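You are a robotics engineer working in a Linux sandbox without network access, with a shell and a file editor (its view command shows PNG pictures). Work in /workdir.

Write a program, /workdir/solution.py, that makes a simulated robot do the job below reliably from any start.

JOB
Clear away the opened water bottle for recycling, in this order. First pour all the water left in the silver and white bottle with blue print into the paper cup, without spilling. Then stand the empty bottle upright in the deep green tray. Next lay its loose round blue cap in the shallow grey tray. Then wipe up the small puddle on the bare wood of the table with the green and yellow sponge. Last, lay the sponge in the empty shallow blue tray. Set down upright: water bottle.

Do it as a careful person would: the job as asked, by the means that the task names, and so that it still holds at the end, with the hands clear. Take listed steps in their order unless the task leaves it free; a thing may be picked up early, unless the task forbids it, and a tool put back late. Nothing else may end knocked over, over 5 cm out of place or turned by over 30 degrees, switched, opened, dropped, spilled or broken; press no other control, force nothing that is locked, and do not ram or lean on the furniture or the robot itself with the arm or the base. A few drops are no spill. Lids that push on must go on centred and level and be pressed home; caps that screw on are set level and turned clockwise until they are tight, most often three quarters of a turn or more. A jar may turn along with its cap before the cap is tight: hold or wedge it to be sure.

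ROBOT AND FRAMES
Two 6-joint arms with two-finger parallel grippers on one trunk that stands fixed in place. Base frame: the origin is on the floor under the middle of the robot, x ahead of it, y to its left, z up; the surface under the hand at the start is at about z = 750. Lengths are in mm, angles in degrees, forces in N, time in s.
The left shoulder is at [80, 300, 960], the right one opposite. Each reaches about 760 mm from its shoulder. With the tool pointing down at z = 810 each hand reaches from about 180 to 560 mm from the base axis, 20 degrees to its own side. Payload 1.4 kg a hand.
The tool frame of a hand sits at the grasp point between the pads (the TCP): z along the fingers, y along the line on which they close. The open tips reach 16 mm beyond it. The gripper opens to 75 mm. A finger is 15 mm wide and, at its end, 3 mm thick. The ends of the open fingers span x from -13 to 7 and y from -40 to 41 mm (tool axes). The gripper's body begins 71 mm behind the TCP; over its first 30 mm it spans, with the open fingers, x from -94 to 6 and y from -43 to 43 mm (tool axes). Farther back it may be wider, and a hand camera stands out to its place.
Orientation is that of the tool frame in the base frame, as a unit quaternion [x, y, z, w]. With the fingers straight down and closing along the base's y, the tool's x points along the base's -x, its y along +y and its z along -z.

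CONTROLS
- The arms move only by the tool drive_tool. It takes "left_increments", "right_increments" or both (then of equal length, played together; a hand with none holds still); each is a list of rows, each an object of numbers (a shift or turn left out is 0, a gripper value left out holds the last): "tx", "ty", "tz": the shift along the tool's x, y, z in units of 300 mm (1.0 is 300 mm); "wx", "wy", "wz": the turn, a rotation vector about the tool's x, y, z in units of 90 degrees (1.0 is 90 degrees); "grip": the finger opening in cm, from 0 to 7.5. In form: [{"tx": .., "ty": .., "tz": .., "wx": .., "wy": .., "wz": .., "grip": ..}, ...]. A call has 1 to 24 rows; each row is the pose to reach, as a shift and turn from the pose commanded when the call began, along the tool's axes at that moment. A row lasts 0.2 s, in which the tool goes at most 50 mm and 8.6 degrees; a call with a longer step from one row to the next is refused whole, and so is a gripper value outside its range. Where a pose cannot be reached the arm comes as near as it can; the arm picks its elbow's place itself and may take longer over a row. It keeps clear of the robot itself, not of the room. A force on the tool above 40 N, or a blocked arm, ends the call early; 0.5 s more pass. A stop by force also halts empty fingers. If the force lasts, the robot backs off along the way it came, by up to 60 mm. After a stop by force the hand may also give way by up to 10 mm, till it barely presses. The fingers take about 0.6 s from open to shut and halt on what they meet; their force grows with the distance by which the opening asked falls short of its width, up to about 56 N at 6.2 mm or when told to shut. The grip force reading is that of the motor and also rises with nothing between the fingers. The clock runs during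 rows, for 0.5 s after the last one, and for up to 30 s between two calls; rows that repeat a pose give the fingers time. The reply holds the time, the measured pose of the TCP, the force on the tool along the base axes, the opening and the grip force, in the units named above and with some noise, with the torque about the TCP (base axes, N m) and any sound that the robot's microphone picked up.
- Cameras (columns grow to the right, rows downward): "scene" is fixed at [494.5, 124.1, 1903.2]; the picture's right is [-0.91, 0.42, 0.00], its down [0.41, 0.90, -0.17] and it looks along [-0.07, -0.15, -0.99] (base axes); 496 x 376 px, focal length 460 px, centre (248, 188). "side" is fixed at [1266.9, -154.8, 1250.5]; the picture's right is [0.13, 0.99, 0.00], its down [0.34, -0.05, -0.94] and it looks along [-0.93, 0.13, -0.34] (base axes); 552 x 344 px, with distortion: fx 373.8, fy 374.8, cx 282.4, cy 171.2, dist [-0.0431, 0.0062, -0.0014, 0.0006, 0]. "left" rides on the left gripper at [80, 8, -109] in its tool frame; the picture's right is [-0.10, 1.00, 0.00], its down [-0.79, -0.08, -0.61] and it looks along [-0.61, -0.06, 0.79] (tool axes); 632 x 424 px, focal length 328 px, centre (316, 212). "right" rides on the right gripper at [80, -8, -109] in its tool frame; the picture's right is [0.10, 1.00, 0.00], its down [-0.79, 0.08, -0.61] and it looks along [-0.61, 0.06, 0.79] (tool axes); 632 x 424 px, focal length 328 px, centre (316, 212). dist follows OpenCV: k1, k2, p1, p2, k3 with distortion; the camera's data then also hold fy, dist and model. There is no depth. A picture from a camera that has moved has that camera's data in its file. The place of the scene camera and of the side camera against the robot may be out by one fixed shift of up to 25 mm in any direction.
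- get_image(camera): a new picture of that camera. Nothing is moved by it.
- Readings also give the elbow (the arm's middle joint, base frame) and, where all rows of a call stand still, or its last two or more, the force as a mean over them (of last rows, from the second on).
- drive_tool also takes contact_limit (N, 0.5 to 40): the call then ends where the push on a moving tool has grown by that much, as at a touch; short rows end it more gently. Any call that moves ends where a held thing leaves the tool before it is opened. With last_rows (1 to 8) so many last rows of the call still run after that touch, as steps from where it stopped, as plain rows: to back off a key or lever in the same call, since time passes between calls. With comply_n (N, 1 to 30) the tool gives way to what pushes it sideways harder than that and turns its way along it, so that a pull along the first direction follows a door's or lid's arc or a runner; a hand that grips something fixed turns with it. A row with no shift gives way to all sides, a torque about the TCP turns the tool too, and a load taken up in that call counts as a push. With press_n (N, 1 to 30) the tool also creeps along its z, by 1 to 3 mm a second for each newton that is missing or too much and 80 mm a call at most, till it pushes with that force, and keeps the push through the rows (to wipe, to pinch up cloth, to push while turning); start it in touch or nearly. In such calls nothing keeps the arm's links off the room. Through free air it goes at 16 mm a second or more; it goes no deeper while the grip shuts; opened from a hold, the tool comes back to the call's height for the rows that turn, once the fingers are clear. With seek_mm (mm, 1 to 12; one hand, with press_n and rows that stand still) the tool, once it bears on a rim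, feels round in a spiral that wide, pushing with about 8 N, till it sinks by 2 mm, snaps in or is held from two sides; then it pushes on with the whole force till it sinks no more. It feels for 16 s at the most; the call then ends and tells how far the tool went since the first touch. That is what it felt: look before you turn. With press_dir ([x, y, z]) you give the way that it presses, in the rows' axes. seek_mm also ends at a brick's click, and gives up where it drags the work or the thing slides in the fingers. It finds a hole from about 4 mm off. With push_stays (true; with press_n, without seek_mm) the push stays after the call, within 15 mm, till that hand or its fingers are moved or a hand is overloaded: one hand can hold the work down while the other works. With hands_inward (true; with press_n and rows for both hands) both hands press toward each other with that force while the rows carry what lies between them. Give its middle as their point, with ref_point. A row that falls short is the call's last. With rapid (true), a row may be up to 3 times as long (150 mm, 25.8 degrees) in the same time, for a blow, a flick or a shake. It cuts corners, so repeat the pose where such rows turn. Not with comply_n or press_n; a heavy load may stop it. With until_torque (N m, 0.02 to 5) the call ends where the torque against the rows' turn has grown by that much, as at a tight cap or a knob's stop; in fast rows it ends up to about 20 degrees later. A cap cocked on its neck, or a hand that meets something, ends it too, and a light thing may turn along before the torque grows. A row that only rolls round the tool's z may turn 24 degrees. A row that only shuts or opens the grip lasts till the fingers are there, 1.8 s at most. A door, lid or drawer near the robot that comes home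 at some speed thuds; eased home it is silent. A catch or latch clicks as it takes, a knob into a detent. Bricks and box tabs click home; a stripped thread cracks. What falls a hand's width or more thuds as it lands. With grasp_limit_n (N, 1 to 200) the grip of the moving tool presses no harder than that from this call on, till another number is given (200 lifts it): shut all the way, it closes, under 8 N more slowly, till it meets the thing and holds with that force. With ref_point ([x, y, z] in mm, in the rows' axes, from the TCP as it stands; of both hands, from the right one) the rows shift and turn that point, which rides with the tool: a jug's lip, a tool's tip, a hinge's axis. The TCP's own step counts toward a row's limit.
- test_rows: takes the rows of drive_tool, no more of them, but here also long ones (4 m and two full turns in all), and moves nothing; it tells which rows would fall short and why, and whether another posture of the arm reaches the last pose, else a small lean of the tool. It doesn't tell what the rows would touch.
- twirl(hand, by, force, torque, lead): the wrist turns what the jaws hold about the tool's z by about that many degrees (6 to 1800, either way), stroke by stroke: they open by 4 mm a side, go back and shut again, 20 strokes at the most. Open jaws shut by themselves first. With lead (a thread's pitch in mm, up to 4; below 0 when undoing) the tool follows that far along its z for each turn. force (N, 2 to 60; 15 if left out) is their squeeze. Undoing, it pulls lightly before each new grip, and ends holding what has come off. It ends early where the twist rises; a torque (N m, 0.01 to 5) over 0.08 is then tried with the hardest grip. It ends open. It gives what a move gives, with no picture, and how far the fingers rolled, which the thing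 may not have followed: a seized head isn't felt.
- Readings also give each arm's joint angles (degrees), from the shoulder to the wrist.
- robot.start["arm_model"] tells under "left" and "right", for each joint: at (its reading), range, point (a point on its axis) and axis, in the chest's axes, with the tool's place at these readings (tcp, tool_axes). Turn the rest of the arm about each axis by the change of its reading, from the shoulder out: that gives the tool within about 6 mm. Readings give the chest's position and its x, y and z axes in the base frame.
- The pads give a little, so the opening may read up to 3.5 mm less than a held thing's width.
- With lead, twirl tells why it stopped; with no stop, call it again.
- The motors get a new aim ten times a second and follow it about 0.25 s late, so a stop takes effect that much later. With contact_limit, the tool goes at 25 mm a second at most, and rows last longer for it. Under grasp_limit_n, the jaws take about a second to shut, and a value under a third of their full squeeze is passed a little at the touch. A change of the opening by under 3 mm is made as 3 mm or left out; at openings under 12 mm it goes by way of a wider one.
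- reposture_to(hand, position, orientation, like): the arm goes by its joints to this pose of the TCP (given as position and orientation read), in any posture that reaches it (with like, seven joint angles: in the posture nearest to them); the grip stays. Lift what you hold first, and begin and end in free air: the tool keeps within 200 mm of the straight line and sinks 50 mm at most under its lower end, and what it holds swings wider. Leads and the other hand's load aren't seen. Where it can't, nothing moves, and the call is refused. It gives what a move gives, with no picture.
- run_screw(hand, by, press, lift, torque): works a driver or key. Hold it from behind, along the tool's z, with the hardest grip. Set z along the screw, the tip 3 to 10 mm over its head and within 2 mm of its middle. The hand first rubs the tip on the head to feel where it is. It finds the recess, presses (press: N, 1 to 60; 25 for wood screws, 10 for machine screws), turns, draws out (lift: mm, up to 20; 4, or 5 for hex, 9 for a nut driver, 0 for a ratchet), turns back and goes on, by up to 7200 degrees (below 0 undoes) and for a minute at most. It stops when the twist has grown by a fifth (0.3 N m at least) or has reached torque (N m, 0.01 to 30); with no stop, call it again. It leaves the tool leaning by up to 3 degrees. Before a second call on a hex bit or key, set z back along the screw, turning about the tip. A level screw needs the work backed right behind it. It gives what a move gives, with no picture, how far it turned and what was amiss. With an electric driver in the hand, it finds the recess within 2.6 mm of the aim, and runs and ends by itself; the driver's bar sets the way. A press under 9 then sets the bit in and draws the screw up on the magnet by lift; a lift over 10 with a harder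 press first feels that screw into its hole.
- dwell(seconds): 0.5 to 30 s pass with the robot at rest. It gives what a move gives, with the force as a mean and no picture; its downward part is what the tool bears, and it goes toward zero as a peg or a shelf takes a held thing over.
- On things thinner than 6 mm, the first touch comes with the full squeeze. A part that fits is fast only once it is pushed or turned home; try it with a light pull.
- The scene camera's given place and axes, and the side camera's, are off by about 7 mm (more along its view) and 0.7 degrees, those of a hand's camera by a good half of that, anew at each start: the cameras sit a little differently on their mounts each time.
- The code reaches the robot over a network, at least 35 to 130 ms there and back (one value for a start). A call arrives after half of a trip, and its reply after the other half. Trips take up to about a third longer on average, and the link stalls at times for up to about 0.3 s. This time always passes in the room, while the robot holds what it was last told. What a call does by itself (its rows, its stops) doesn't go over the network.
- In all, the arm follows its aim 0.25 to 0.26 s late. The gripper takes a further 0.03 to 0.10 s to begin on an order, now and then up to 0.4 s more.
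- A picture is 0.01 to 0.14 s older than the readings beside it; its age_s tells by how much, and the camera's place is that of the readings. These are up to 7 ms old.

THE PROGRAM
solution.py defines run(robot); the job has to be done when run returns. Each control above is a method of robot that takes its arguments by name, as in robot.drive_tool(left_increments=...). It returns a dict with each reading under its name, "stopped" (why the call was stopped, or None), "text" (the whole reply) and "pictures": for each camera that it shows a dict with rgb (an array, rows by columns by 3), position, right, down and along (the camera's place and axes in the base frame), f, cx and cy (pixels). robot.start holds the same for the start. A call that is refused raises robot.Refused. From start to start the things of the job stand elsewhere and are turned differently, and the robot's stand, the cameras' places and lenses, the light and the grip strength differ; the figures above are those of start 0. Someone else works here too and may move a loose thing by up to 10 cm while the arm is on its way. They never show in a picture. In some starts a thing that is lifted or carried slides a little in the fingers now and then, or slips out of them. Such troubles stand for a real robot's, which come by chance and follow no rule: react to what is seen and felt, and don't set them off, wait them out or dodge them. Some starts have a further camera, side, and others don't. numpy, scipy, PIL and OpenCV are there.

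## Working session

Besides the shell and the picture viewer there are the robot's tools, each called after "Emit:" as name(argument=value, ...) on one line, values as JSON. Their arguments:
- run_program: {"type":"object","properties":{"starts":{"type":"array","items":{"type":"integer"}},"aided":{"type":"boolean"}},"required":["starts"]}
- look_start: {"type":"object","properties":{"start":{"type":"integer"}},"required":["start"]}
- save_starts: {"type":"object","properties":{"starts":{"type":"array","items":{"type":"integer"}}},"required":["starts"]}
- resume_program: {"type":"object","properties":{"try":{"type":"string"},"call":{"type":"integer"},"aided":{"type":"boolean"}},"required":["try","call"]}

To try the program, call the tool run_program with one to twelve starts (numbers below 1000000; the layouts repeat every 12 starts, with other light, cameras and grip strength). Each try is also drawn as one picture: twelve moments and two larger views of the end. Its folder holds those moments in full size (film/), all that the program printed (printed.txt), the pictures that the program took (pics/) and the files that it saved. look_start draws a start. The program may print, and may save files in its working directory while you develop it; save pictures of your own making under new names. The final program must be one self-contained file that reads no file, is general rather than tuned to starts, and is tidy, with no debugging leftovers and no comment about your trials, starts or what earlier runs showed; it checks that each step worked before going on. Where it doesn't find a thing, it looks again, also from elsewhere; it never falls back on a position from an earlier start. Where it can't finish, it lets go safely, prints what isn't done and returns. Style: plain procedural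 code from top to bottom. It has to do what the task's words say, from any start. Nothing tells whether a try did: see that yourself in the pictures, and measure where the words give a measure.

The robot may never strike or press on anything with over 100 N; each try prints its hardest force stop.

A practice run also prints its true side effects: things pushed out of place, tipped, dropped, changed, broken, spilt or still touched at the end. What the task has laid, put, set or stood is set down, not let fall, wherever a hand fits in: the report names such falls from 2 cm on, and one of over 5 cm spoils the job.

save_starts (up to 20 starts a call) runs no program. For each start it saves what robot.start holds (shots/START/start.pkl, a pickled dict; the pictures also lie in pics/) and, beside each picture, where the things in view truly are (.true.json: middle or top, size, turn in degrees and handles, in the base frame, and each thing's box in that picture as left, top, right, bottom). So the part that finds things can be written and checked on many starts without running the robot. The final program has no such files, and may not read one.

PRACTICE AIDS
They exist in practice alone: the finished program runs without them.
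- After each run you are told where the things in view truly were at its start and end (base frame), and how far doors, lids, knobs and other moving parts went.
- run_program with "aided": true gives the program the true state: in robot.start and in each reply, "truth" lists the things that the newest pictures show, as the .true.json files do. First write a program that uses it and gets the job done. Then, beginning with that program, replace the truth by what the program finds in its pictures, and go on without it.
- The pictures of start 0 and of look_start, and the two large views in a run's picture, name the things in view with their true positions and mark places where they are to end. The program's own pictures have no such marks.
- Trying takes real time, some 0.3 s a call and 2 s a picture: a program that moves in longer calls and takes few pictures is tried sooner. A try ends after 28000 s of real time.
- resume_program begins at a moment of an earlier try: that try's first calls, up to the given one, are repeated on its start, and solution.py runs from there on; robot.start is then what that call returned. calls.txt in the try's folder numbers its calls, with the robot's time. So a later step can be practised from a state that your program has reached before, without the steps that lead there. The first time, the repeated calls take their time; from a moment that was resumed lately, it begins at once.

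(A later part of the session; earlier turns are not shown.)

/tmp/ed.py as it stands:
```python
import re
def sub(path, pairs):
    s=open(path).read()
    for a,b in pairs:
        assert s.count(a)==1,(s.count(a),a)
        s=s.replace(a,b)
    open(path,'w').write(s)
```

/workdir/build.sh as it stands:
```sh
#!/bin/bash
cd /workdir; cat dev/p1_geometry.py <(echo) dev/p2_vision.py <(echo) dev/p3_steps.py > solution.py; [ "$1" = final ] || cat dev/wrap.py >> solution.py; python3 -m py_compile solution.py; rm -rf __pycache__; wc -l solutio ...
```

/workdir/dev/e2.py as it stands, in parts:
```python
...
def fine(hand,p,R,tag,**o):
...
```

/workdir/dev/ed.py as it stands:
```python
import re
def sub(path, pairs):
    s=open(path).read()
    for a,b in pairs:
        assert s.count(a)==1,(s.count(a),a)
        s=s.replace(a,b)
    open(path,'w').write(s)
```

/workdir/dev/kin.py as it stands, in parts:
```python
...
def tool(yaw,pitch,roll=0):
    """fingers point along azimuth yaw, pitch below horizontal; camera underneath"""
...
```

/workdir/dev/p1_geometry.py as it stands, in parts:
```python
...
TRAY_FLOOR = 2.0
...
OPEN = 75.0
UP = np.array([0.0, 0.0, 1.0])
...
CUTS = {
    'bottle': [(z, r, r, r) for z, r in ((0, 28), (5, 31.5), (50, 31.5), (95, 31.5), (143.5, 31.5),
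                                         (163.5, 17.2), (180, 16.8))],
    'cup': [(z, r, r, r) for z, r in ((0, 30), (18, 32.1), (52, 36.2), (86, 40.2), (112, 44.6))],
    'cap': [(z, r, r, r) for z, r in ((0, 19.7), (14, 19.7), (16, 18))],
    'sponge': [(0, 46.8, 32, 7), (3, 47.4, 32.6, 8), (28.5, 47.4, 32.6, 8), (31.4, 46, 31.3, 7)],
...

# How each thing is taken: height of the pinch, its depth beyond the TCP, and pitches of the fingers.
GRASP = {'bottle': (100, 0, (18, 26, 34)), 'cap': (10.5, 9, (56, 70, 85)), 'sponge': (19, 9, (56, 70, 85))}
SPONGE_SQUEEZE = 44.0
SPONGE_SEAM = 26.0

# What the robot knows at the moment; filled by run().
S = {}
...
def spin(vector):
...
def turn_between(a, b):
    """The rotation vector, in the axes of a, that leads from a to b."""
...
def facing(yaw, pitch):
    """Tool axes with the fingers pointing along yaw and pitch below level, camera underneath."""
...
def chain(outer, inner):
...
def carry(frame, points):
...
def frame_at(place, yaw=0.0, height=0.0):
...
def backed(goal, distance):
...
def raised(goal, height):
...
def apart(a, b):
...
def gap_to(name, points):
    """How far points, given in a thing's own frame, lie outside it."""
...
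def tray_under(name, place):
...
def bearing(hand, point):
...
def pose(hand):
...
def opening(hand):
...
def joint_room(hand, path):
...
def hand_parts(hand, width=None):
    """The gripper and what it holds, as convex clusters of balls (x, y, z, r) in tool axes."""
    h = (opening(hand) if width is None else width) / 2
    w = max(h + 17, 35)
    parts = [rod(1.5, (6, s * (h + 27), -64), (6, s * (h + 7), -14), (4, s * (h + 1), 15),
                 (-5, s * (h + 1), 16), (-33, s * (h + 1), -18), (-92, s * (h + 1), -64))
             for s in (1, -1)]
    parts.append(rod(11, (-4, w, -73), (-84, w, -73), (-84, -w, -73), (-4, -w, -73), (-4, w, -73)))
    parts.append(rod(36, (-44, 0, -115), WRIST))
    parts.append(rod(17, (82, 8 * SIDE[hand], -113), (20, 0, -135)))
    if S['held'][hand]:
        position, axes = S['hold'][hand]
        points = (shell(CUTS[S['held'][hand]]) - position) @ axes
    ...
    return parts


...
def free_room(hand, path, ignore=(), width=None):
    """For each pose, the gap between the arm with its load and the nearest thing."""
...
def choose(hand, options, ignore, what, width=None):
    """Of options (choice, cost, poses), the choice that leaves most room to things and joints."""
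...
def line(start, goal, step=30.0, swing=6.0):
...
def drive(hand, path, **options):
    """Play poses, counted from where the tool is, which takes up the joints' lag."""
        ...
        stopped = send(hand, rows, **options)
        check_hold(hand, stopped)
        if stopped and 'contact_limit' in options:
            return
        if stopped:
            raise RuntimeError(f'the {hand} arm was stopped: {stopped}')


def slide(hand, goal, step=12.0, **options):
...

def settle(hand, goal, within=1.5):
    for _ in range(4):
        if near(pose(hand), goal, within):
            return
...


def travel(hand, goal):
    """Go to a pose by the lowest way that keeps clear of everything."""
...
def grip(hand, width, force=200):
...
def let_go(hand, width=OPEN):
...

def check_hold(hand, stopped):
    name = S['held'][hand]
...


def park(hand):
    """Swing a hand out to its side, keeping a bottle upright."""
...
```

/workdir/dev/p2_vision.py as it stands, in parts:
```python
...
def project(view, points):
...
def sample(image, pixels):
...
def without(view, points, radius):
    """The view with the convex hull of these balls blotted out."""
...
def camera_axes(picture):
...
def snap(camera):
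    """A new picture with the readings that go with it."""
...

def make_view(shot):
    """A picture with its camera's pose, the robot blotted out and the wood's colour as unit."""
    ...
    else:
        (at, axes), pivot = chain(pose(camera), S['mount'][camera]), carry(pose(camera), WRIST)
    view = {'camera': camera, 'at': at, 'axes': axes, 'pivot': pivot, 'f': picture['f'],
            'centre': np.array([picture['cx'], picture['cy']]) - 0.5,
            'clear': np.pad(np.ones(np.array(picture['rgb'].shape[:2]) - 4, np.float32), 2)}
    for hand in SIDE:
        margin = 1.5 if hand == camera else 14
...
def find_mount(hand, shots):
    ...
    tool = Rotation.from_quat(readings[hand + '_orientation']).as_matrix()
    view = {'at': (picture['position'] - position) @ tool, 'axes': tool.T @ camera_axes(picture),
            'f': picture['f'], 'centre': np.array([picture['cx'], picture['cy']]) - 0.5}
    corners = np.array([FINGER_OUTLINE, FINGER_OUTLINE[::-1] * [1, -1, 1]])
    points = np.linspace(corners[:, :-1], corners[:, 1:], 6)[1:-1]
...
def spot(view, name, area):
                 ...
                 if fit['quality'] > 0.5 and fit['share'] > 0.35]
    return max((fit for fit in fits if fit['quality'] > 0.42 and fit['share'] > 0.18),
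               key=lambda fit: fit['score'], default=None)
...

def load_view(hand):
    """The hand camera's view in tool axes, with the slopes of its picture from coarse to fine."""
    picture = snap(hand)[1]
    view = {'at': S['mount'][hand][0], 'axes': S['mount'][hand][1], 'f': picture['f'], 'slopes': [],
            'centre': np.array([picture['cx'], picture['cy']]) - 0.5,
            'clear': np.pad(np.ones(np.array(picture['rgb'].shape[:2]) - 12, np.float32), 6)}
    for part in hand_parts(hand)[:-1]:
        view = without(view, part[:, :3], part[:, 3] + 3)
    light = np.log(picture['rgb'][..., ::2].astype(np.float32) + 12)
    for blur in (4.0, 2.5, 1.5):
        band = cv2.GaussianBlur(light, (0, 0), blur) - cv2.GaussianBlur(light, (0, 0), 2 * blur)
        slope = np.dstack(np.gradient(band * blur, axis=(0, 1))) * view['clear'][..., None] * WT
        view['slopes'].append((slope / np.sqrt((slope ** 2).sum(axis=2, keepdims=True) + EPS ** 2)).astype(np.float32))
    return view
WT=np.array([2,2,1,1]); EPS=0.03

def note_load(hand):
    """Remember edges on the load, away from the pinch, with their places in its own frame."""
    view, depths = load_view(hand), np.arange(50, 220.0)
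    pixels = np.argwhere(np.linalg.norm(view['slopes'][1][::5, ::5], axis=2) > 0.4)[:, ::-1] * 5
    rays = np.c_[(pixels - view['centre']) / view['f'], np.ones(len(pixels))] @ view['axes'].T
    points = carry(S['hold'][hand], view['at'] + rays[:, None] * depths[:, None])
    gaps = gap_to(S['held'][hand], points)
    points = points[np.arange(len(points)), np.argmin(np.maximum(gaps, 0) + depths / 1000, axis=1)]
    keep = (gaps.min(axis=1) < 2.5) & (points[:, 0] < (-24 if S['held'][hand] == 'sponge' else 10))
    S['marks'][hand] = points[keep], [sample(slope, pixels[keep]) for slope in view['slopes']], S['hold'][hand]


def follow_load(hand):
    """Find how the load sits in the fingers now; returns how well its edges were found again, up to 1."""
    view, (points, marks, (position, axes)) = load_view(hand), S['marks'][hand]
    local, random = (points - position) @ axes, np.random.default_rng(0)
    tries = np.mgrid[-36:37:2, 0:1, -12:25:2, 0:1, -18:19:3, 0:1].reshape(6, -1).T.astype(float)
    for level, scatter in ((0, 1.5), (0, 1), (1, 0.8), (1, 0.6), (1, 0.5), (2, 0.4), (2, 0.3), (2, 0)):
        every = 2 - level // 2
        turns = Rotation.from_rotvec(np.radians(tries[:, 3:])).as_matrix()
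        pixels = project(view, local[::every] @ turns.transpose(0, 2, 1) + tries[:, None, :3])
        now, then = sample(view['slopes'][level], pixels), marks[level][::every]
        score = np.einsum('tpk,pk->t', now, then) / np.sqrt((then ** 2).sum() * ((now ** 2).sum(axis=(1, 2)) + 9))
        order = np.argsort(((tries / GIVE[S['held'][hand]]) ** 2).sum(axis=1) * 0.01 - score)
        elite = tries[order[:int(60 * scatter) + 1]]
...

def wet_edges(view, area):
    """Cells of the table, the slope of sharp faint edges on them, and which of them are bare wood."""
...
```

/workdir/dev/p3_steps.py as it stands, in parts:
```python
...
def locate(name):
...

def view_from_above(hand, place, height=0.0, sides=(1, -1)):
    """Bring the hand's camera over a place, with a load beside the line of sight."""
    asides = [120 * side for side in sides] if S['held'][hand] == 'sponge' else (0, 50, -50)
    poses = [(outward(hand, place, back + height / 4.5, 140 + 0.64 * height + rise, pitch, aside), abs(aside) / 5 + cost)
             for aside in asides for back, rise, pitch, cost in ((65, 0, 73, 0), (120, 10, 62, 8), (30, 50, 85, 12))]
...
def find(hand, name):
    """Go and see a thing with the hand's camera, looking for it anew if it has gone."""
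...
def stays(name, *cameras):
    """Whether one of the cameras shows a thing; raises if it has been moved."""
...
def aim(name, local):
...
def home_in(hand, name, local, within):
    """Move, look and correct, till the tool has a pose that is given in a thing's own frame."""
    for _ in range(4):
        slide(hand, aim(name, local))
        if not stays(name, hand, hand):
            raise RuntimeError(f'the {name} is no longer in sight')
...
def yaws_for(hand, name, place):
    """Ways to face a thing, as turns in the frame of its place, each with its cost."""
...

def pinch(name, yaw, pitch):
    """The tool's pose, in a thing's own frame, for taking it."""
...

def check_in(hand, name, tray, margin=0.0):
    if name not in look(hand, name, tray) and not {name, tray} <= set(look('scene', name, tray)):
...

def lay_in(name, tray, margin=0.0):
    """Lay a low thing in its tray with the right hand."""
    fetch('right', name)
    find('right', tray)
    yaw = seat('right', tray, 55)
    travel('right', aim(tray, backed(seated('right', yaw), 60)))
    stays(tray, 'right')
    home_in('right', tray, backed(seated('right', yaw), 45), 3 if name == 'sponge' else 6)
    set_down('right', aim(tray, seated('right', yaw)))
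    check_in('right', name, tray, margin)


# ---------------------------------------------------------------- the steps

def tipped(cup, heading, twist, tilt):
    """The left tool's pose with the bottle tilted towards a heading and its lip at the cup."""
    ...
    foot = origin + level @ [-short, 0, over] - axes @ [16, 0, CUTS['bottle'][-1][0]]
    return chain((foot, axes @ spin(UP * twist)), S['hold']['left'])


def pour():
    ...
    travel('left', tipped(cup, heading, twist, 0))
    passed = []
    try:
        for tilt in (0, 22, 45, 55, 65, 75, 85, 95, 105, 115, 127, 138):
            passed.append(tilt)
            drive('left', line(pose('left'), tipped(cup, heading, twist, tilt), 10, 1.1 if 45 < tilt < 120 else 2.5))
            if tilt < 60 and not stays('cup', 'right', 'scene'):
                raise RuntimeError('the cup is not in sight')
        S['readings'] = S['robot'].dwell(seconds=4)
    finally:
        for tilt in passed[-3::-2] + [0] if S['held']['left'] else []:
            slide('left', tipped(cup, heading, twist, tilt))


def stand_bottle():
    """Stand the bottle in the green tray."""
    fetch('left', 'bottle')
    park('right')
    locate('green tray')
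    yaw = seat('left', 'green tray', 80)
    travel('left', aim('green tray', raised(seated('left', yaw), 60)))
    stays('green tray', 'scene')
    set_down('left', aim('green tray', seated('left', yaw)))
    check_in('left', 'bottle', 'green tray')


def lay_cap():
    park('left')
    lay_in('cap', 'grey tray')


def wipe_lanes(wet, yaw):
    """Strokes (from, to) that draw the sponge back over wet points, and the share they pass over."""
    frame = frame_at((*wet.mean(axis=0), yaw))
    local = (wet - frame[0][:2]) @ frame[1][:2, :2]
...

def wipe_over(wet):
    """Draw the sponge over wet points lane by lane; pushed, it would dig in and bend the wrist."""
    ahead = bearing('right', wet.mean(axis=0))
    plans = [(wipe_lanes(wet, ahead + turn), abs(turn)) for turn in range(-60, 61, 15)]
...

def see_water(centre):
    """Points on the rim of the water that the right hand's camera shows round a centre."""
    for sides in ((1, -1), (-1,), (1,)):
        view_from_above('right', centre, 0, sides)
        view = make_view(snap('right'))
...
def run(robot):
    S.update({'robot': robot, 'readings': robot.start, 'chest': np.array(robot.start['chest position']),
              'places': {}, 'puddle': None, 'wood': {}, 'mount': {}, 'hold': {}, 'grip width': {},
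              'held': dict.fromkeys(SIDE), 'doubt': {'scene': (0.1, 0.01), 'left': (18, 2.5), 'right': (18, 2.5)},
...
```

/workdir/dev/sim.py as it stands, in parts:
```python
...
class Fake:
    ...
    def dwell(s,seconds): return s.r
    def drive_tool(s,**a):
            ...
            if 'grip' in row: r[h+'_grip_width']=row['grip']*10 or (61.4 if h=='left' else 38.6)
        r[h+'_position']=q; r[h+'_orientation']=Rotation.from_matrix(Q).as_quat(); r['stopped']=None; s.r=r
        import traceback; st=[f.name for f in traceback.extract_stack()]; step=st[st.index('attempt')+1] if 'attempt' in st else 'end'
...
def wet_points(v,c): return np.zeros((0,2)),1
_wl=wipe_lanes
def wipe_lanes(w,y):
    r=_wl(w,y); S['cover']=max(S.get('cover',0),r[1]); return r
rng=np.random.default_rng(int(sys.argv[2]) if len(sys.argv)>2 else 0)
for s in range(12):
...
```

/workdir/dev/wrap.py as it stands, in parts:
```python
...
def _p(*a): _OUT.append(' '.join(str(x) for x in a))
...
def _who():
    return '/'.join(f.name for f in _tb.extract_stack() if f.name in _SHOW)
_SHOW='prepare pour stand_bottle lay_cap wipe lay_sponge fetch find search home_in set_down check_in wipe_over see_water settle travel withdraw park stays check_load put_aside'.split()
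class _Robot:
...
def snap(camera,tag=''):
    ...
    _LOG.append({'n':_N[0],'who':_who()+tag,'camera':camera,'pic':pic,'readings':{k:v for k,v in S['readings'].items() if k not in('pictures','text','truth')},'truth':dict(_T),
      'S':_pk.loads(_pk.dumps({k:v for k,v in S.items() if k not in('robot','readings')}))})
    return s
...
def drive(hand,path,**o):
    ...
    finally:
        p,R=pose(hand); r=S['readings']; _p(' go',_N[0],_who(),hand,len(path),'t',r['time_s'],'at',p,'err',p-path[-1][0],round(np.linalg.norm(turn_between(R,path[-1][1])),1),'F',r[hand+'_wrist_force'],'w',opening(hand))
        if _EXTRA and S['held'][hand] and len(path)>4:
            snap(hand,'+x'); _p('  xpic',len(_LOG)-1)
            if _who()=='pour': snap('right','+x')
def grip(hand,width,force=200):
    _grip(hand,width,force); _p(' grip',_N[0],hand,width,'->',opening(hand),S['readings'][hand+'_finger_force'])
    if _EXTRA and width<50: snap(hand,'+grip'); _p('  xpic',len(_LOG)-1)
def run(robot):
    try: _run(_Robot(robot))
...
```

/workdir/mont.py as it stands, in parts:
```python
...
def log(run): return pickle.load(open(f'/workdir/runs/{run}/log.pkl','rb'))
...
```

```bash
cd /workdir && cat > /tmp/e.py <<'EOF'
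from ed import sub
s=open('dev/p2_vision.py').read()
a=s.index("def load_view"); b=s.index("def wet_edges")
s=s[:a]+'''def load_view(hand):
    """The hand camera's view in tool axes, with the slopes of its picture from coarse to fine."""
    picture = snap(hand)[1]
    view = bare_view(picture, *S['mount'][hand])
    for part in hand_parts(hand, opening(hand)):
        view = without(view, part[:, :3], part[:, 3] + 3)
    light, view['slopes'] = np.log(picture['rgb'][..., ::2].astype(np.float32) + 12), []
    for blur in (4.0, 2.5, 1.5):
        band = blur * (cv2.GaussianBlur(light, (0, 0), blur) - cv2.GaussianBlur(light, (0, 0), 2 * blur))
        down, across = np.gradient(band, axis=(0, 1))
        slope = np.dstack([2 * down, across]) * view['clear'][..., None]
        view['slopes'].append(slope / np.sqrt((slope ** 2).sum(axis=2, keepdims=True) + 0.03 ** 2))
    return view


def note_load(hand):
    """Remember edges on the load, away from the pinch, with their places in tool axes."""
    name, view, depths = S['held'][hand], load_view(hand), np.arange(50, 220.0)
    pixels = np.argwhere(np.linalg.norm(view['slopes'][1][::5, ::5], axis=2) > 0.4)[:, ::-1] * 5
    rays = np.c_[(pixels - view['centre']) / view['f'], np.ones(len(pixels))] @ view['axes'].T
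    points = view['at'] + rays[:, None] * depths[:, None]
    gaps = gap_to(name, carry(S['hold'][hand], points))
    points = points[np.arange(len(points)), np.argmin(np.maximum(gaps, 0) + depths / 1000, axis=1)]
    keep = (gaps.min(axis=1) < 2.5) & (carry(S['hold'][hand], points)[:, 0] < (-24 if name == 'sponge' else 10))
    if keep.sum() < 30:
        raise RuntimeError(f'the {name} is not seen in the fingers')
    S['marks'][hand] = points[keep], [sample(slope, pixels[keep]) for slope in view['slopes']], S['hold'][hand]


def follow_load(hand):
    """Find how the load sits in the fingers now; returns whether its edges were found again."""
    view, (points, marks, (position, axes)) = load_view(hand), S['marks'][hand]
    random = np.random.default_rng(0)
    slips = np.mgrid[-36:37:2, 0:1, -12:25:2, 0:1, -18:19:3, 0:1].reshape(6, -1).T.astype(float)
    for level, scatter in ((0, 1.5), (0, 1), (1, 0.8), (1, 0.6), (1, 0.5), (2, 0.4), (2, 0.3), (2, 0)):
        every = 2 - level // 2
        turns = Rotation.from_rotvec(np.radians(slips[:, 3:])).as_matrix()
        pixels = project(view, points[::every] @ turns.transpose(0, 2, 1) + slips[:, None, :3])
        now, then = sample(view['slopes'][level], pixels), marks[level][::every]
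        alike = np.einsum('tpk,pk->t', now, then) / np.sqrt((then ** 2).sum() * ((now ** 2).sum(axis=(1, 2)) + 9))
        order = np.argsort(0.01 * ((slips / SLIP[S['held'][hand]]) ** 2).sum(axis=1) - alike)
        best = slips[order[:int(60 * scatter) + 1]]
        slips = np.vstack([best, random.choice(best, 1500) + scatter * random.normal(size=(1500, 6)) * [1, 1, 1, 1.5, 1.5, 1.5]])
    S['alike'] = alike[order[0]]
    if alike[order[0]] < 0.28:
        return False
    axes = axes @ spin(best[0, 3:]).T
    S['hold'][hand] = position - axes @ best[0, :3], axes
    return True


'''+s[b:]
open('dev/p2_vision.py','w').write(s)
sub('dev/p2_vision.py',[
('''def make_view(shot):''','''def bare_view(picture, at, axes):
    return {'at': at, 'axes': axes, 'f': picture['f'], 'centre': np.array([picture['cx'], picture['cy']]) - 0.5,
            'clear': np.pad(np.ones(np.array(picture['rgb'].shape[:2]) - 4, np.float32), 2)}


def make_view(shot):'''),
("""    view = {'camera': camera, 'at': at, 'axes': axes, 'pivot': pivot, 'f': picture['f'],
            'centre': np.array([picture['cx'], picture['cy']]) - 0.5,
            'clear': np.pad(np.ones(np.array(picture['rgb'].shape[:2]) - 4, np.float32), 2)}
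""","""    view = {**bare_view(picture, at, axes), 'camera': camera, 'pivot': pivot}
"""),
("""    view = {'at': (picture['position'] - position) @ tool, 'axes': tool.T @ camera_axes(picture),
            'f': picture['f'], 'centre': np.array([picture['cx'], picture['cy']]) - 0.5}
""","""    view = bare_view(picture, (picture['position'] - position) @ tool, tool.T @ camera_axes(picture))
"""),
("fit['quality'] > 0.42 and","fit['quality'] > 0.48 and"),
])
s=open('dev/p1_geometry.py').read()
def cut(a,b): return s[s.index(a):s.index(b)]
sub('dev/p1_geometry.py',[
(cut("# How each thing is taken","SPONGE_SQUEEZE"),
"""# How each thing is taken: height of the pinch, and ways as (pitch of the fingers, reach beyond the TCP).
GRASP = {'bottle': (102, ((18, -7), (26, -6), (34, 0))),
         'cap': (10.5, ((56, 9), (70, 9), (85, 9))),
         'sponge': (19, ((56, 9), (70, 9), (85, 9)))}
# How far a load may well shift along and turn about the tool's axes.
SLIP = {'bottle': (25, 4, 15, 8, 12, 8), 'sponge': (5, 2, 5, 5, 15, 5)}
"""),
('"""The gripper and what it holds, as convex clusters of balls (x, y, z, r) in tool axes."""','"""The gripper as clusters of balls (x, y, z, r) in tool axes: with its load, or empty at a width."""'),
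("    if S['held'][hand]:\n        position, axes = S['hold'][hand]","    if S['held'][hand] and width is None:\n        position, axes = S['hold'][hand]"),
("""        check_hold(hand, stopped)
        if stopped and 'contact_limit' in options:
            return
""","""        check_hold(hand)
"""),
("""def settle(hand, goal, within=1.5):
    for _ in range(4):
""","""def creep(hand, goal, within=2.0, step=8.0):
    \"\"\"Go straight in short moves, each of which takes up what friction kept from the last.\"\"\"
    for way in line(pose(hand), goal, step, step / 3):
        slide(hand, way)
    for _ in range(3):
"""),
(cut("def check_hold","def park"),
"""def check_hold(hand):
    name = S['held'][hand]
    if name and (opening(hand) < 0.4 * CUTS[name][1][2] or S['readings'][hand + '_finger_force'] < 1.5):
        let_go(hand)
        raise RuntimeError(f'the {name} slipped out of the fingers')


"""),
])
s=open('dev/p3_steps.py').read()
sub('dev/p3_steps.py',[
("""def view_from_above(hand, place, height=0.0, sides=(1, -1)):
    \"\"\"Bring the hand's camera over a place, with a load beside the line of sight.\"\"\"
    asides = [120 * side for side in sides] if S['held'][hand] == 'sponge' else (0, 50, -50)
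""","""def view_from_above(hand, place, height=0.0, sides=(1, -1)):
    \"\"\"Bring the hand's camera over a place, with the sponge beside the line of sight.\"\"\"
    asides = [150 * side for side in sides] if S['held'][hand] == 'sponge' else (0, 50, -50)
"""),
("        slide(hand, aim(name, local))\n","        creep(hand, aim(name, local), within)\n"),
(cut("def pinch","def check_in"),
'''def pinch(name, yaw, pitch, beyond):
    """The tool's pose, in a thing's own frame, for taking it."""
    return backed((UP * GRASP[name][0], facing(yaw, pitch)), beyond)


def close_on(hand, name, yaw):
    """Shut the fingers on a thing, check what they hold and note how it sits in them."""
    width = 2 * CUTS[name][1][2]
    if name == 'sponge':
        grip(hand, SPONGE_SQUEEZE)
    else:
        grip(hand, 0, 200 if name == 'bottle' else 20)
        if not width - 7 < opening(hand) < width + 3:
            grip(hand, OPEN)
            raise RuntimeError(f'the fingers did not close on the {name}')
    (origin, own), (position, axes) = aim(name, (np.zeros(3), spin(UP * yaw))), pose(hand)
    centred = position - axes[:, 1] * (axes[:, 1] @ (position - origin - UP * GRASP[name][0]))
    S['held'][hand], S['hold'][hand] = name, ((centred - origin) @ own, own.T @ axes)
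    if name in SLIP:
        note_load(hand)


def load_is_seen(hand):
    return S['held'][hand] not in SLIP or follow_load(hand) or follow_load(hand)


def check_load(hand):
    if not load_is_seen(hand):
        raise RuntimeError(f"the {S['held'][hand]} has shifted too far in the fingers")


def fetch(hand, name):
    """Pick a thing up, unless the hand has a good hold of it already."""
    if S['held'][hand] == name and load_is_seen(hand):
        return
    put_aside(hand)
    find(hand, name)
    place = S['places'][name]
    ways = [(yaw, pinch(name, yaw, *way), cost + 5 * k)
            for k, way in enumerate(GRASP[name][1]) for yaw, cost in yaws_for(hand, name, place)]
    ignore = (name,) if name == 'bottle' else (name, 'table', tray_under(name, place))
    yaw, local = choose(hand, [((yaw, local), cost, [aim(name, backed(local, back)) for back in (0, 40, 85)])
                               for yaw, local, cost in ways], ignore, 'take the ' + name, OPEN)
    travel(hand, aim(name, backed(local, 100 if name == 'bottle' else 70)))
    stays(name, hand, hand)
    for back in (70, 42, 0) if name == 'bottle' else (38,):
        home_in(hand, name, backed(local, back), 3)
    creep(hand, aim(name, local))
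    close_on(hand, name, yaw)
    slide(hand, raised(pose(hand), 60), 8)
    check_load(hand)


def seated(hand, yaw):
    """The tool's pose, in a tray's own frame, that has the load standing in its middle."""
    return chain((UP * TRAY_FLOOR, spin(UP * yaw)), S['hold'][hand])


def facing_for(hand, tray):
    """The turn in a tray with which the load is best set down."""
    name = S['held'][hand]
    seats = [(yaw, cost, aim(tray, seated(hand, yaw))) for yaw, cost in yaws_for(hand, name, S['places'][tray])]
    return choose(hand, [(yaw, cost, [goal, raised(goal, 60), backed(goal, 70)]) for yaw, cost, goal in seats],
                  () if name == 'bottle' else (tray, 'table'), 'reach the ' + tray, OPEN)


def set_down(hand, goal):
    """Lower the load onto its place, open the fingers and draw them clear."""
    name = S['held'][hand]
    creep(hand, raised(goal, 15), 1.5 if name == 'sponge' else 4)
    creep(hand, raised(goal, 2.5), 6, 4.5)
    if name == 'bottle':
        slide(hand, raised(goal, -5), 3)
    let_go(hand, 58 if name == 'cap' else OPEN)
    creep(hand, backed(goal, 30) if name == 'bottle' else raised(goal, 26), 6)
    slide(hand, backed(goal, 90 if name == 'bottle' else 60), 8)
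    grip(hand, OPEN)


def put_aside(hand):
    """Set the load, if there is one, down on free table near where it was taken."""
    if S['held'][hand]:
        x, y, _ = S['places'][S['held'][hand]]
        spots = [(u, y + v) for u in range(390, 560, 40) for v in range(-160, 161, 40)]
        seats = [(apart(spot, (x, y)) / 20, chain(frame_at((*spot, bearing(hand, np.array(spot)))), S['hold'][hand]))
                 for spot in spots if S['puddle'] is None or apart(spot, S['puddle'].mean(axis=0)) > 90]
        goal = choose(hand, [(goal, cost, [goal, raised(goal, 60), backed(goal, 70)]) for cost, goal in seats],
                      ('table',), 'put the load down')
        travel(hand, raised(goal, 50))
        set_down(hand, goal)


'''),
(cut("def lay_in","# ---------------------------------------------------------------- the steps"),
'''def lay_in(name, tray, margin=0.0):
    """Lay a low thing in its tray with the right hand."""
    fetch('right', name)
    find('right', tray)
    yaw = facing_for('right', tray)
    travel('right', aim(tray, backed(seated('right', yaw), 65)))
    check_load('right')
    stays(tray, 'right')
    home_in('right', tray, backed(seated('right', yaw), 45), 3 if name == 'sponge' else 6)
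    check_load('right')
    set_down('right', aim(tray, seated('right', yaw)))
    check_in('right', name, tray, margin)


'''),
("""    return chain((foot, axes @ spin(UP * twist)), S['hold']['left'])
""","""    goal = chain((foot, axes @ spin(UP * twist)), S['hold']['left'])
    return raised(goal, np.clip(13 - free_room('left', [goal])[0], 0, 25))
"""),
(cut("    passed = []","def lay_cap"),
'''    passed = []
    try:
        for tilt in (0, 22, 45, 55, 65, 75, 85, 95, 105, 115, 127, 138):
            passed.append(tilt)
            check_load('left')
            drive('left', line(pose('left'), tipped(cup, heading, twist, tilt), 10, 1.1 if 45 < tilt < 120 else 2.5))
            if tilt < 60 and not stays('cup', 'right', 'scene'):
                raise RuntimeError('the cup is not in sight')
        S['readings'] = S['robot'].dwell(seconds=4)
        check_load('left')
        if (pose('left')[1] @ S['hold']['left'][1].T)[2, 2] > np.cos(np.radians(128)):
            raise RuntimeError('the bottle was not tipped far enough to run empty')
    finally:
        for tilt in passed[-3::-2] + [0] if S['held']['left'] else []:
            slide('left', tipped(cup, heading, twist, tilt))


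def stand_bottle():
    """Stand the bottle in the green tray."""
    fetch('left', 'bottle')
    park('right')
    for _ in range(2):
        locate('green tray')
        yaw = facing_for('left', 'green tray')
        travel('left', aim('green tray', raised(seated('left', yaw), 60)))
        if stays('green tray', 'scene'):
            break
    check_load('left')
    set_down('left', aim('green tray', seated('left', yaw)))
    check_in('left', 'bottle', 'green tray')


'''),
(cut("def wipe_lanes","def see_water"),
'''def strokes_over(wet):
    """The clear strokes that draw the sponge back over wet points: (from, to, how well each is wiped, cost)."""
    centre, strokes = wet.mean(axis=0), []
    for turn in range(-60, 61, 15):
        frame = frame_at((*centre, bearing('right', centre) + turn))
        x, y = ((wet - centre) @ frame[1][:2, :2]).T
        steps = np.arange(x.max() - 26, min(x.min(), x.max() - 70) - 41, -8)
        for lane in np.arange(y.min() - 24, y.max() + 25, 6):
            path = [chain(frame, chain((np.array([step, lane, 0]), np.eye(3)), S['hold']['right'])) for step in steps]
            gaps = free_room('right', path, ('table',))
            free = (gaps > 6) & [joint_room('right', [goal]) > 5 for goal in path]
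            run = max(np.split(np.arange(len(steps)), np.flatnonzero(np.diff(free)) + 1), key=lambda k: free[k].sum())
            if free[run].sum() > 5:
                margin = np.min([33 - abs(y - lane), steps[run[0]] + 47 - x, x - steps[run[-1]] + 25], axis=0)
                cost = abs(turn) / 400 + max(20 - gaps[run].min(), 0) / 60
                strokes.append((path[run[0]], path[run[-1]], np.clip(margin / 14, 0, 1), cost))
    return strokes


def wipe_over(wet):
    """Draw the sponge over wet points stroke by stroke; pushed, it would dig in and bend the wrist."""
    strokes, left = strokes_over(wet), np.ones(len(wet))
    if not any(stroke[2].any() for stroke in strokes):
        raise RuntimeError('no room to wipe')
    for _ in range(4):
        first, last, wiped, _ = max(strokes, key=lambda stroke: (left @ stroke[2]) * (1 - stroke[3]))
        travel('right', raised(first, 35))
        creep('right', raised(first, 4), 4)
        slide('right', raised(first, -WIPE_DEPTH), 3)
        send_along = last[0] - first[0]
        slide('right', (pose('right')[0] + send_along, pose('right')[1]), 6)
        slide('right', raised(last, 45), 8)
        left *= 1 - 0.75 * wiped
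        if left.max() < 0.2:
            break


'''),
("for sides in ((1, -1), (-1,), (1,)):\n        view_from_above('right', centre, 0, sides)","for sides in ((1, -1), (1,), (-1,)):\n        view_from_above('right', centre, 30, sides)"),
("        wipe_over(wet)\n","        wipe_over(wet)\n        check_load('right')\n"),
("'grip width': {},","'marks': {},"),
])
sub('dev/p1_geometry.py',[("SPONGE_SEAM = 26.0\n","SPONGE_SEAM = 26.0\nWIPE_DEPTH = 10.0\n")])
sub('dev/wrap.py',[
("settle travel","creep travel"),
("'w',opening(hand))","'w',opening(hand),r[hand+'_finger_force'])"),
("if _EXTRA and S['held'][hand] and len(path)>4:","if _EXTRA and S['held'][hand] and len(path)>4 and 'wipe_over' in _who():"),
("            if _who()=='pour': snap('right','+x')\n","        if _EXTRA and _who()=='pour' and len(path)>4: snap('right','+x')\n"),
("    if _EXTRA and width<50: snap(hand,'+grip'); _p('  xpic',len(_LOG)-1)\n","""_follow=follow_load
def follow_load(hand):
    r=_follow(hand); H0=S['marks'][hand][2]; H=S['hold'][hand]; _p('  load',len(_LOG)-1,_who(),S['held'][hand],r,round(S['alike'],2),H[0]-H0[0],turn_between(H0[1],H[1])); return r
"""),
("if k not in('robot','readings')","if k not in('robot','readings','marks')"),
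])
sub('dev/sim.py',[("""_wl=wipe_lanes
def wipe_lanes(w,y):
    r=_wl(w,y); S['cover']=max(S.get('cover',0),r[1]); return r
""","""_wl=strokes_over
def strokes_over(w):
    r=_wl(w); S['cover']=np.max([k[2] for k in r],axis=0).min(); return r
def note_load(h): pass
def follow_load(h): return True
"""),("r[h+'_position']=q;","r[h+'_finger_force']=9; r[h+'_position']=q;")])
EOF
./py /tmp/e.py && ./build.sh && ./py dev/sim.py 0
```

```text
1310 solution.py
0  rows 702 room 1 {'pour': 12, 'tilt': 10, 'wipe': 25, 'lay_sponge': -11} cover 1.0 2
1  rows 737 room 4 {'pour': 21, 'tilt': 9, 'lay_cap': 24, 'lay_sponge': -11} cover 1.0 2
2  rows 752 room 4 {'pour': 21, 'tilt': 17, 'wipeT': 12, 'wipe': 6, 'lay_sponge': -11} cover 1.0 2
3  rows 746 room 2 {'pour': 13, 'tilt': 6, 'wipe': 19, 'lay_sponge': -11} cover 1.0 2
4  rows 721 room 2 {'pour': 21, 'tilt': 11, 'wipe': 22, 'lay_sponge': -11} cover 1.0 2
5  rows 734 room 3 {'pour': 13, 'tilt': 8, 'wipeT': 17, 'wipe': 17, 'lay_sponge': -11} cover 1.0 2
6  rows 734 room 2 {'pour': 13, 'tilt': 6, 'lay_sponge': -11} cover 1.0 2
7  rows 729 room 4 {'pour': 21, 'tilt': 21, 'lay_cap': 22, 'wipe': 20, 'lay_sponge': -11} cover 1.0 2
8  rows 729 room 2 {'pour': 21, 'tilt': 9, 'wipe': 12, 'lay_sponge': -11} cover 1.0 2
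9  rows 724 room 4 {'pour': 21, 'tilt': 15, 'wipeT': 14, 'wipe': 12, 'lay_sponge': -11} cover 1.0 2
10  rows 728 room 4 {'pour': 21, 'tilt': 19, 'wipe': 20, 'lay_sponge': -11} cover 1.0 2
11  rows 730 room 4 {'pour': 21, 'tilt': 20, 'lay_sponge': -11} cover 1.0 2
```

Emit:
run_program(starts=[30,31,33,34,35,38], aided=true)

```text
start 30: the program ran to its end; ended at 334 s after 295 calls; force stops 0; side effects: none; picture: runs/008_start30/film.png
truly, at the start (base frame, mm): water can middle [449.0, 90.0, 840.0], turned 64.0 degrees; paper cup middle [599.0, 23.0, 806.0], turned -50.0 degrees; green dice tray top [456.0, 302.0, 752.0], turned -177.0 degrees; water can cap middle [410.0, -100.0, 758.0], turned -90.0 degrees; grey plate tray top [594.0, -363.0, 752.0], turned 100.0 degrees; sponge middle [445.0, -260.0, 766.0]; blue card tray top [446.0, -433.0, 752.0], turned -144.0 degrees; green dice tray middle [456.0, 302.0, 764.0], turned 93.0 degrees; blue card tray middle [446.0, -433.0, 755.0], turned 127.0 degrees; grey plate tray middle [594.0, -363.0, 756.0], turned 10.0 degrees; laminated guide board middle [707.0, 330.0, 752.0], turned 180.0 degrees; round power plug middle [710.0, -235.0, 755.0], turned 90.0 degrees; white charging plug middle [711.0, -435.0, 754.0], turned 90.0 degrees; black touchscreen wallet middle [716.0, -137.0, 756.0], turned -169.0 degrees; chip card reader middle [700.0, -516.0, 771.0], turned -180.0 degrees; steel punching block middle [730.0, 520.0, 761.0], turned 180.0 degrees
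truly, at the end (base frame, mm): water can middle [462.0, 298.0, 842.0], turned 104.0 degrees; paper cup middle [600.0, 22.0, 806.0], turned -48.0 degrees; green dice tray top [456.0, 302.0, 752.0], turned -177.0 degrees; water can cap middle [593.0, -365.0, 760.0], turned -127.0 degrees; grey plate tray top [594.0, -363.0, 752.0], turned 100.0 degrees; sponge middle [447.0, -434.0, 768.0]; blue card tray top [446.0, -433.0, 752.0], turned -143.0 degrees; spray bottle trigger middle [410.0, -738.0, 975.0], turned to -0.0 degrees (shut 0.0, open 20.0); blue card tray middle [446.0, -433.0, 755.0], turned 127.0 degrees; spray bottle middle [410.0, -775.0, 885.0], turned -90.0 degrees; green dice tray middle [456.0, 302.0, 764.0], turned 93.0 degrees
truly, parts that move: spray bottle trigger turns from 0 (shut) to 20 (open) degrees: -0 at the start, -0 to -0 on the way, -0 at the end; touchscreen wallet side button slides from 0 (shut) to 0 (open) mm: -0 at the start, -0 to -0 on the way, -0 at the end; cased miner fan turns from 0 (shut) to 360 (open) degrees: 0 at the start, 0 to 0 on the way, 0 at the end; centre punch tip slides from 0 (shut) to 12 (open) mm: -0 at the start, -0 to -0 on the way, -0 at the end

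start 31: the program ran to its end; ended at 341 s after 283 calls; force stops 0; side effects: none; picture: runs/008_start31/film.png
truly, at the start (base frame, mm): water can middle [420.0, 127.0, 840.0], turned 170.0 degrees; paper cup middle [450.0, 21.0, 806.0], turned 162.0 degrees; green dice tray top [411.0, 397.0, 752.0], turned 131.0 degrees; water can cap middle [360.0, -50.0, 758.0], turned -90.0 degrees; grey plate tray top [540.0, -250.0, 752.0], turned 0.0 degrees; sponge middle [340.0, -156.0, 766.0]; blue card tray top [495.0, -380.0, 752.0], turned -178.0 degrees; green dice tray middle [411.0, 397.0, 764.0], turned 41.0 degrees; blue card tray middle [495.0, -380.0, 755.0], turned 92.0 degrees; grey plate tray middle [540.0, -250.0, 756.0], turned -90.0 degrees; laminated guide board middle [657.0, 380.0, 752.0], turned 180.0 degrees; white charging plug middle [661.0, -385.0, 754.0], turned 90.0 degrees; round power plug middle [660.0, -185.0, 755.0], turned 90.0 degrees; chip card reader middle [650.0, -466.0, 771.0], turned -180.0 degrees; touchscreen wallet side button middle [631.0, -57.0, 757.0], slid to -0.0 (shut 0.0, open 0.0); rubber stamp middle [610.0, -580.0, 790.0], turned -90.0 degrees
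truly, at the end (base frame, mm): water can middle [416.0, 385.0, 842.0], turned -93.0 degrees; paper cup middle [450.0, 21.0, 806.0], turned 162.0 degrees; green dice tray top [411.0, 397.0, 752.0], turned 131.0 degrees; water can cap middle [544.0, -252.0, 760.0], turned -120.0 degrees; grey plate tray top [540.0, -250.0, 752.0], turned 0.0 degrees; sponge middle [498.0, -383.0, 768.0]; blue card tray top [495.0, -380.0, 752.0], turned -178.0 degrees; spray bottle trigger middle [360.0, -688.0, 975.0], turned to -0.0 degrees (shut 0.0, open 20.0); spray bottle middle [360.0, -725.0, 885.0], turned -90.0 degrees; green dice tray middle [411.0, 397.0, 764.0], turned 41.0 degrees
truly, parts that move: touchscreen wallet side button slides from 0 (shut) to 0 (open) mm: -0 at the start, -0 to -0 on the way, -0 at the end; spray bottle trigger turns from 0 (shut) to 20 (open) degrees: -0 at the start, -0 to -0 on the way, -0 at the end; cased miner fan turns from 0 (shut) to 360 (open) degrees: 0 at the start, 0 to 0 on the way, 0 at the end; wallet down key slides from 0 (shut) to 1 (open) mm: -0 at the start, -0 to -0 on the way, -0 at the end; wallet ok key slides from 0 (shut) to 1 (open) mm: -0 at the start, -0 to -0 on the way, -0 at the end

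start 33: the program ran to its end; ended at 420 s after 354 calls; force stops 0; side effects: none; picture: runs/008_start33/film.png
truly, at the start (base frame, mm): water can middle [530.0, 165.0, 840.0], turned 99.0 degrees; paper cup middle [489.0, 0.0, 806.0], turned -21.0 degrees; green dice tray top [465.0, 326.0, 752.0], turned 26.0 degrees; water can cap middle [360.0, -50.0, 758.0], turned -90.0 degrees; grey plate tray top [542.0, -282.0, 752.0], turned -91.0 degrees; sponge middle [382.0, -209.0, 766.0]; blue card tray top [400.0, -425.0, 752.0], turned 105.0 degrees; green dice tray middle [465.0, 326.0, 764.0], turned -64.0 degrees; blue card tray middle [400.0, -425.0, 755.0], turned 15.0 degrees; grey plate tray middle [542.0, -282.0, 756.0], turned 179.0 degrees; laminated guide board middle [657.0, 380.0, 752.0], turned 180.0 degrees; white charging plug middle [661.0, -385.0, 754.0], turned 90.0 degrees; round power plug middle [660.0, -185.0, 755.0], turned 90.0 degrees; chip card reader middle [650.0, -466.0, 771.0], turned -180.0 degrees; touchscreen wallet side button middle [631.0, -57.0, 757.0], slid to -0.0 (shut 0.0, open 0.0); rubber stamp middle [610.0, -580.0, 790.0], turned -90.0 degrees
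truly, at the end (base frame, mm): water can middle [474.0, 316.0, 842.0], turned 128.0 degrees; paper cup middle [489.0, 0.0, 806.0], turned -21.0 degrees; green dice tray top [465.0, 326.0, 752.0], turned 26.0 degrees; water can cap middle [544.0, -283.0, 760.0], turned -128.0 degrees; grey plate tray top [542.0, -282.0, 752.0], turned -91.0 degrees; sponge middle [403.0, -427.0, 771.0]; blue card tray top [400.0, -425.0, 752.0], turned 105.0 degrees; spray bottle trigger middle [360.0, -688.0, 975.0], turned to -0.0 degrees (shut 0.0, open 20.0); spray bottle middle [360.0, -725.0, 885.0], turned -90.0 degrees; blue card tray middle [400.0, -425.0, 755.0], turned 15.0 degrees; green dice tray middle [465.0, 326.0, 764.0], turned -64.0 degrees
truly, parts that move: touchscreen wallet side button slides from 0 (shut) to 0 (open) mm: -0 at the start, -0 to -0 on the way, -0 at the end; spray bottle trigger turns from 0 (shut) to 20 (open) degrees: -0 at the start, -0 to -0 on the way, -0 at the end; cased miner fan turns from 0 (shut) to 360 (open) degrees: 0 at the start, 0 to 0 on the way, 0 at the end; centre punch tip slides from 0 (shut) to 12 (open) mm: -0 at the start, -0 to -0 on the way, -0 at the end; wallet ok key slides from 0 (shut) to 1 (open) mm: -0 at the start, -0 to -0 on the way, -0 at the end; wallet down key slides from 0 (shut) to 1 (open) mm: -0 at the start, -0 to -0 on the way, -0 at the end

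start 34: the program ran to its end; ended at 340 s after 286 calls; force stops 0; side effects: none; picture: runs/008_start34/film.png
truly, at the start (base frame, mm): water can middle [555.0, 178.0, 840.0], turned 90.0 degrees; paper cup middle [499.0, 67.0, 806.0], turned -18.0 degrees; green dice tray top [439.0, 357.0, 752.0], turned 99.0 degrees; water can cap middle [410.0, 0.0, 758.0], turned -90.0 degrees; grey plate tray top [590.0, -200.0, 752.0], turned 0.0 degrees; sponge middle [405.0, -127.0, 766.0]; blue card tray top [449.0, -270.0, 752.0], turned 68.0 degrees; blue card tray middle [449.0, -270.0, 755.0], turned -22.0 degrees; green dice tray middle [439.0, 357.0, 764.0], turned 9.0 degrees; grey plate tray middle [590.0, -200.0, 756.0], turned -90.0 degrees; white charging plug middle [711.0, -335.0, 754.0], turned 90.0 degrees; chip card reader middle [700.0, -416.0, 771.0], turned -180.0 degrees; spray bottle trigger middle [410.0, -638.0, 975.0], turned to -0.0 degrees (shut 0.0, open 20.0); laminated guide board middle [707.0, 430.0, 752.0], turned 180.0 degrees; rubber stamp middle [660.0, -530.0, 790.0], turned -90.0 degrees; round power plug middle [710.0, -135.0, 755.0], turned 90.0 degrees
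truly, at the end (base frame, mm): water can middle [444.0, 357.0, 842.0], turned 152.0 degrees; paper cup middle [499.0, 67.0, 806.0], turned -18.0 degrees; green dice tray top [439.0, 357.0, 752.0], turned 99.0 degrees; water can cap middle [589.0, -202.0, 760.0], turned -121.0 degrees; grey plate tray top [590.0, -200.0, 752.0], turned 0.0 degrees; sponge middle [450.0, -268.0, 768.0]; blue card tray top [449.0, -270.0, 752.0], turned 68.0 degrees; spray bottle trigger middle [410.0, -638.0, 975.0], turned to -0.0 degrees (shut 0.0, open 20.0); spray bottle middle [410.0, -675.0, 885.0], turned -90.0 degrees; green dice tray middle [439.0, 357.0, 764.0], turned 9.0 degrees; blue card tray middle [449.0, -270.0, 755.0], turned -22.0 degrees
truly, parts that move: spray bottle trigger turns from 0 (shut) to 20 (open) degrees: -0 at the start, -0 to -0 on the way, -0 at the end; touchscreen wallet side button slides from 0 (shut) to 0 (open) mm: -0 at the start, -0 to -0 on the way, -0 at the end; cased miner fan turns from 0 (shut) to 360 (open) degrees: 0 at the start, 0 to 0 on the way, 0 at the end; centre punch tip slides from 0 (shut) to 12 (open) mm: -0 at the start, -0 to -0 on the way, -0 at the end

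start 35: the program ran to its end; ended at 363 s after 292 calls; force stops 0; side effects: none; picture: runs/008_start35/film.png
truly, at the start (base frame, mm): water can middle [546.0, 230.0, 840.0], turned -78.0 degrees; paper cup middle [511.0, 108.0, 806.0], turned 11.0 degrees; green dice tray top [419.0, 439.0, 752.0], turned -137.0 degrees; water can cap middle [360.0, 0.0, 758.0], turned -90.0 degrees; grey plate tray top [548.0, -220.0, 752.0], turned 2.0 degrees; sponge middle [354.0, -125.0, 766.0]; blue card tray top [385.0, -329.0, 752.0], turned -169.0 degrees; blue card tray middle [385.0, -329.0, 755.0], turned 102.0 degrees; green dice tray middle [419.0, 439.0, 764.0], turned 133.0 degrees; grey plate tray middle [548.0, -220.0, 756.0], turned -88.0 degrees; white charging plug middle [661.0, -335.0, 754.0], turned 90.0 degrees; chip card reader middle [650.0, -416.0, 771.0], turned -180.0 degrees; laminated guide board middle [657.0, 430.0, 752.0], turned 180.0 degrees; rubber stamp middle [610.0, -530.0, 790.0], turned -90.0 degrees; round power plug middle [660.0, -135.0, 755.0], turned 90.0 degrees; spray bottle trigger middle [360.0, -638.0, 975.0], turned to -0.0 degrees (shut 0.0, open 20.0)
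truly, at the end (base frame, mm): water can middle [422.0, 424.0, 842.0], turned -6.0 degrees; paper cup middle [511.0, 108.0, 806.0], turned 11.0 degrees; water can cap middle [550.0, -220.0, 760.0], turned -139.0 degrees; grey plate tray top [548.0, -220.0, 752.0], turned 2.0 degrees; sponge middle [387.0, -330.0, 768.0]; blue card tray top [385.0, -329.0, 752.0], turned -168.0 degrees; spray bottle trigger middle [360.0, -638.0, 975.0], turned to -0.0 degrees (shut 0.0, open 20.0); spray bottle middle [360.0, -675.0, 885.0], turned -90.0 degrees; green dice tray middle [419.0, 439.0, 764.0], turned 133.0 degrees; blue card tray middle [385.0, -329.0, 755.0], turned 102.0 degrees
truly, parts that move: spray bottle trigger turns from 0 (shut) to 20 (open) degrees: -0 at the start, -0 to -0 on the way, -0 at the end; cased miner fan turns from 0 (shut) to 360 (open) degrees: 0 at the start, 0 to 0 on the way, 0 at the end; touchscreen wallet side button slides from 0 (shut) to 0 (open) mm: -0 at the start, -0 to -0 on the way, -0 at the end

start 38: the program ran to its end; ended at 333 s after 295 calls; force stops 0; side effects: none; picture: runs/008_start38/film.png
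truly, at the start (base frame, mm): water can middle [547.0, 147.0, 840.0], turned 50.0 degrees; paper cup middle [507.0, -10.0, 806.0], turned 90.0 degrees; green dice tray top [447.0, 283.0, 752.0], turned 178.0 degrees; water can cap middle [360.0, -50.0, 758.0], turned -90.0 degrees; grey plate tray top [540.0, -250.0, 752.0], turned 0.0 degrees; sponge middle [374.0, -151.0, 766.0]; blue card tray top [379.0, -327.0, 752.0], turned -88.0 degrees; blue card tray middle [379.0, -327.0, 755.0], turned -178.0 degrees; green dice tray middle [447.0, 283.0, 764.0], turned 88.0 degrees; grey plate tray middle [540.0, -250.0, 756.0], turned -90.0 degrees; laminated guide board middle [657.0, 380.0, 752.0], turned 180.0 degrees; white charging plug middle [661.0, -385.0, 754.0], turned 90.0 degrees; round power plug middle [660.0, -185.0, 755.0], turned 90.0 degrees; chip card reader middle [650.0, -466.0, 771.0], turned -180.0 degrees; touchscreen wallet side button middle [631.0, -57.0, 757.0], slid to -0.0 (shut 0.0, open 0.0); rubber stamp middle [610.0, -580.0, 790.0], turned -90.0 degrees
truly, at the end (base frame, mm): water can middle [459.0, 279.0, 842.0], turned 75.0 degrees; paper cup middle [505.0, -5.0, 806.0], turned 90.0 degrees; green dice tray top [447.0, 283.0, 752.0], turned 178.0 degrees; water can cap middle [542.0, -248.0, 760.0], turned -94.0 degrees; grey plate tray top [540.0, -250.0, 752.0], turned 0.0 degrees; sponge middle [379.0, -329.0, 768.0]; blue card tray top [379.0, -327.0, 752.0], turned -88.0 degrees; spray bottle trigger middle [360.0, -688.0, 975.0], turned to -0.0 degrees (shut 0.0, open 20.0); spray bottle middle [360.0, -725.0, 885.0], turned -90.0 degrees; blue card tray middle [379.0, -327.0, 755.0], turned -178.0 degrees; green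 dice tray middle [447.0, 283.0, 764.0], turned 88.0 degrees
truly, parts that move: touchscreen wallet side button slides from 0 (shut) to 0 (open) mm: -0 at the start, -0 to -0 on the way, -0 at the end; spray bottle trigger turns from 0 (shut) to 20 (open) degrees: -0 at the start, -0 to -0 on the way, -0 at the end; cased miner fan turns from 0 (shut) to 360 (open) degrees: 0 at the start, 0 to 0 on the way, 0 at the end
```

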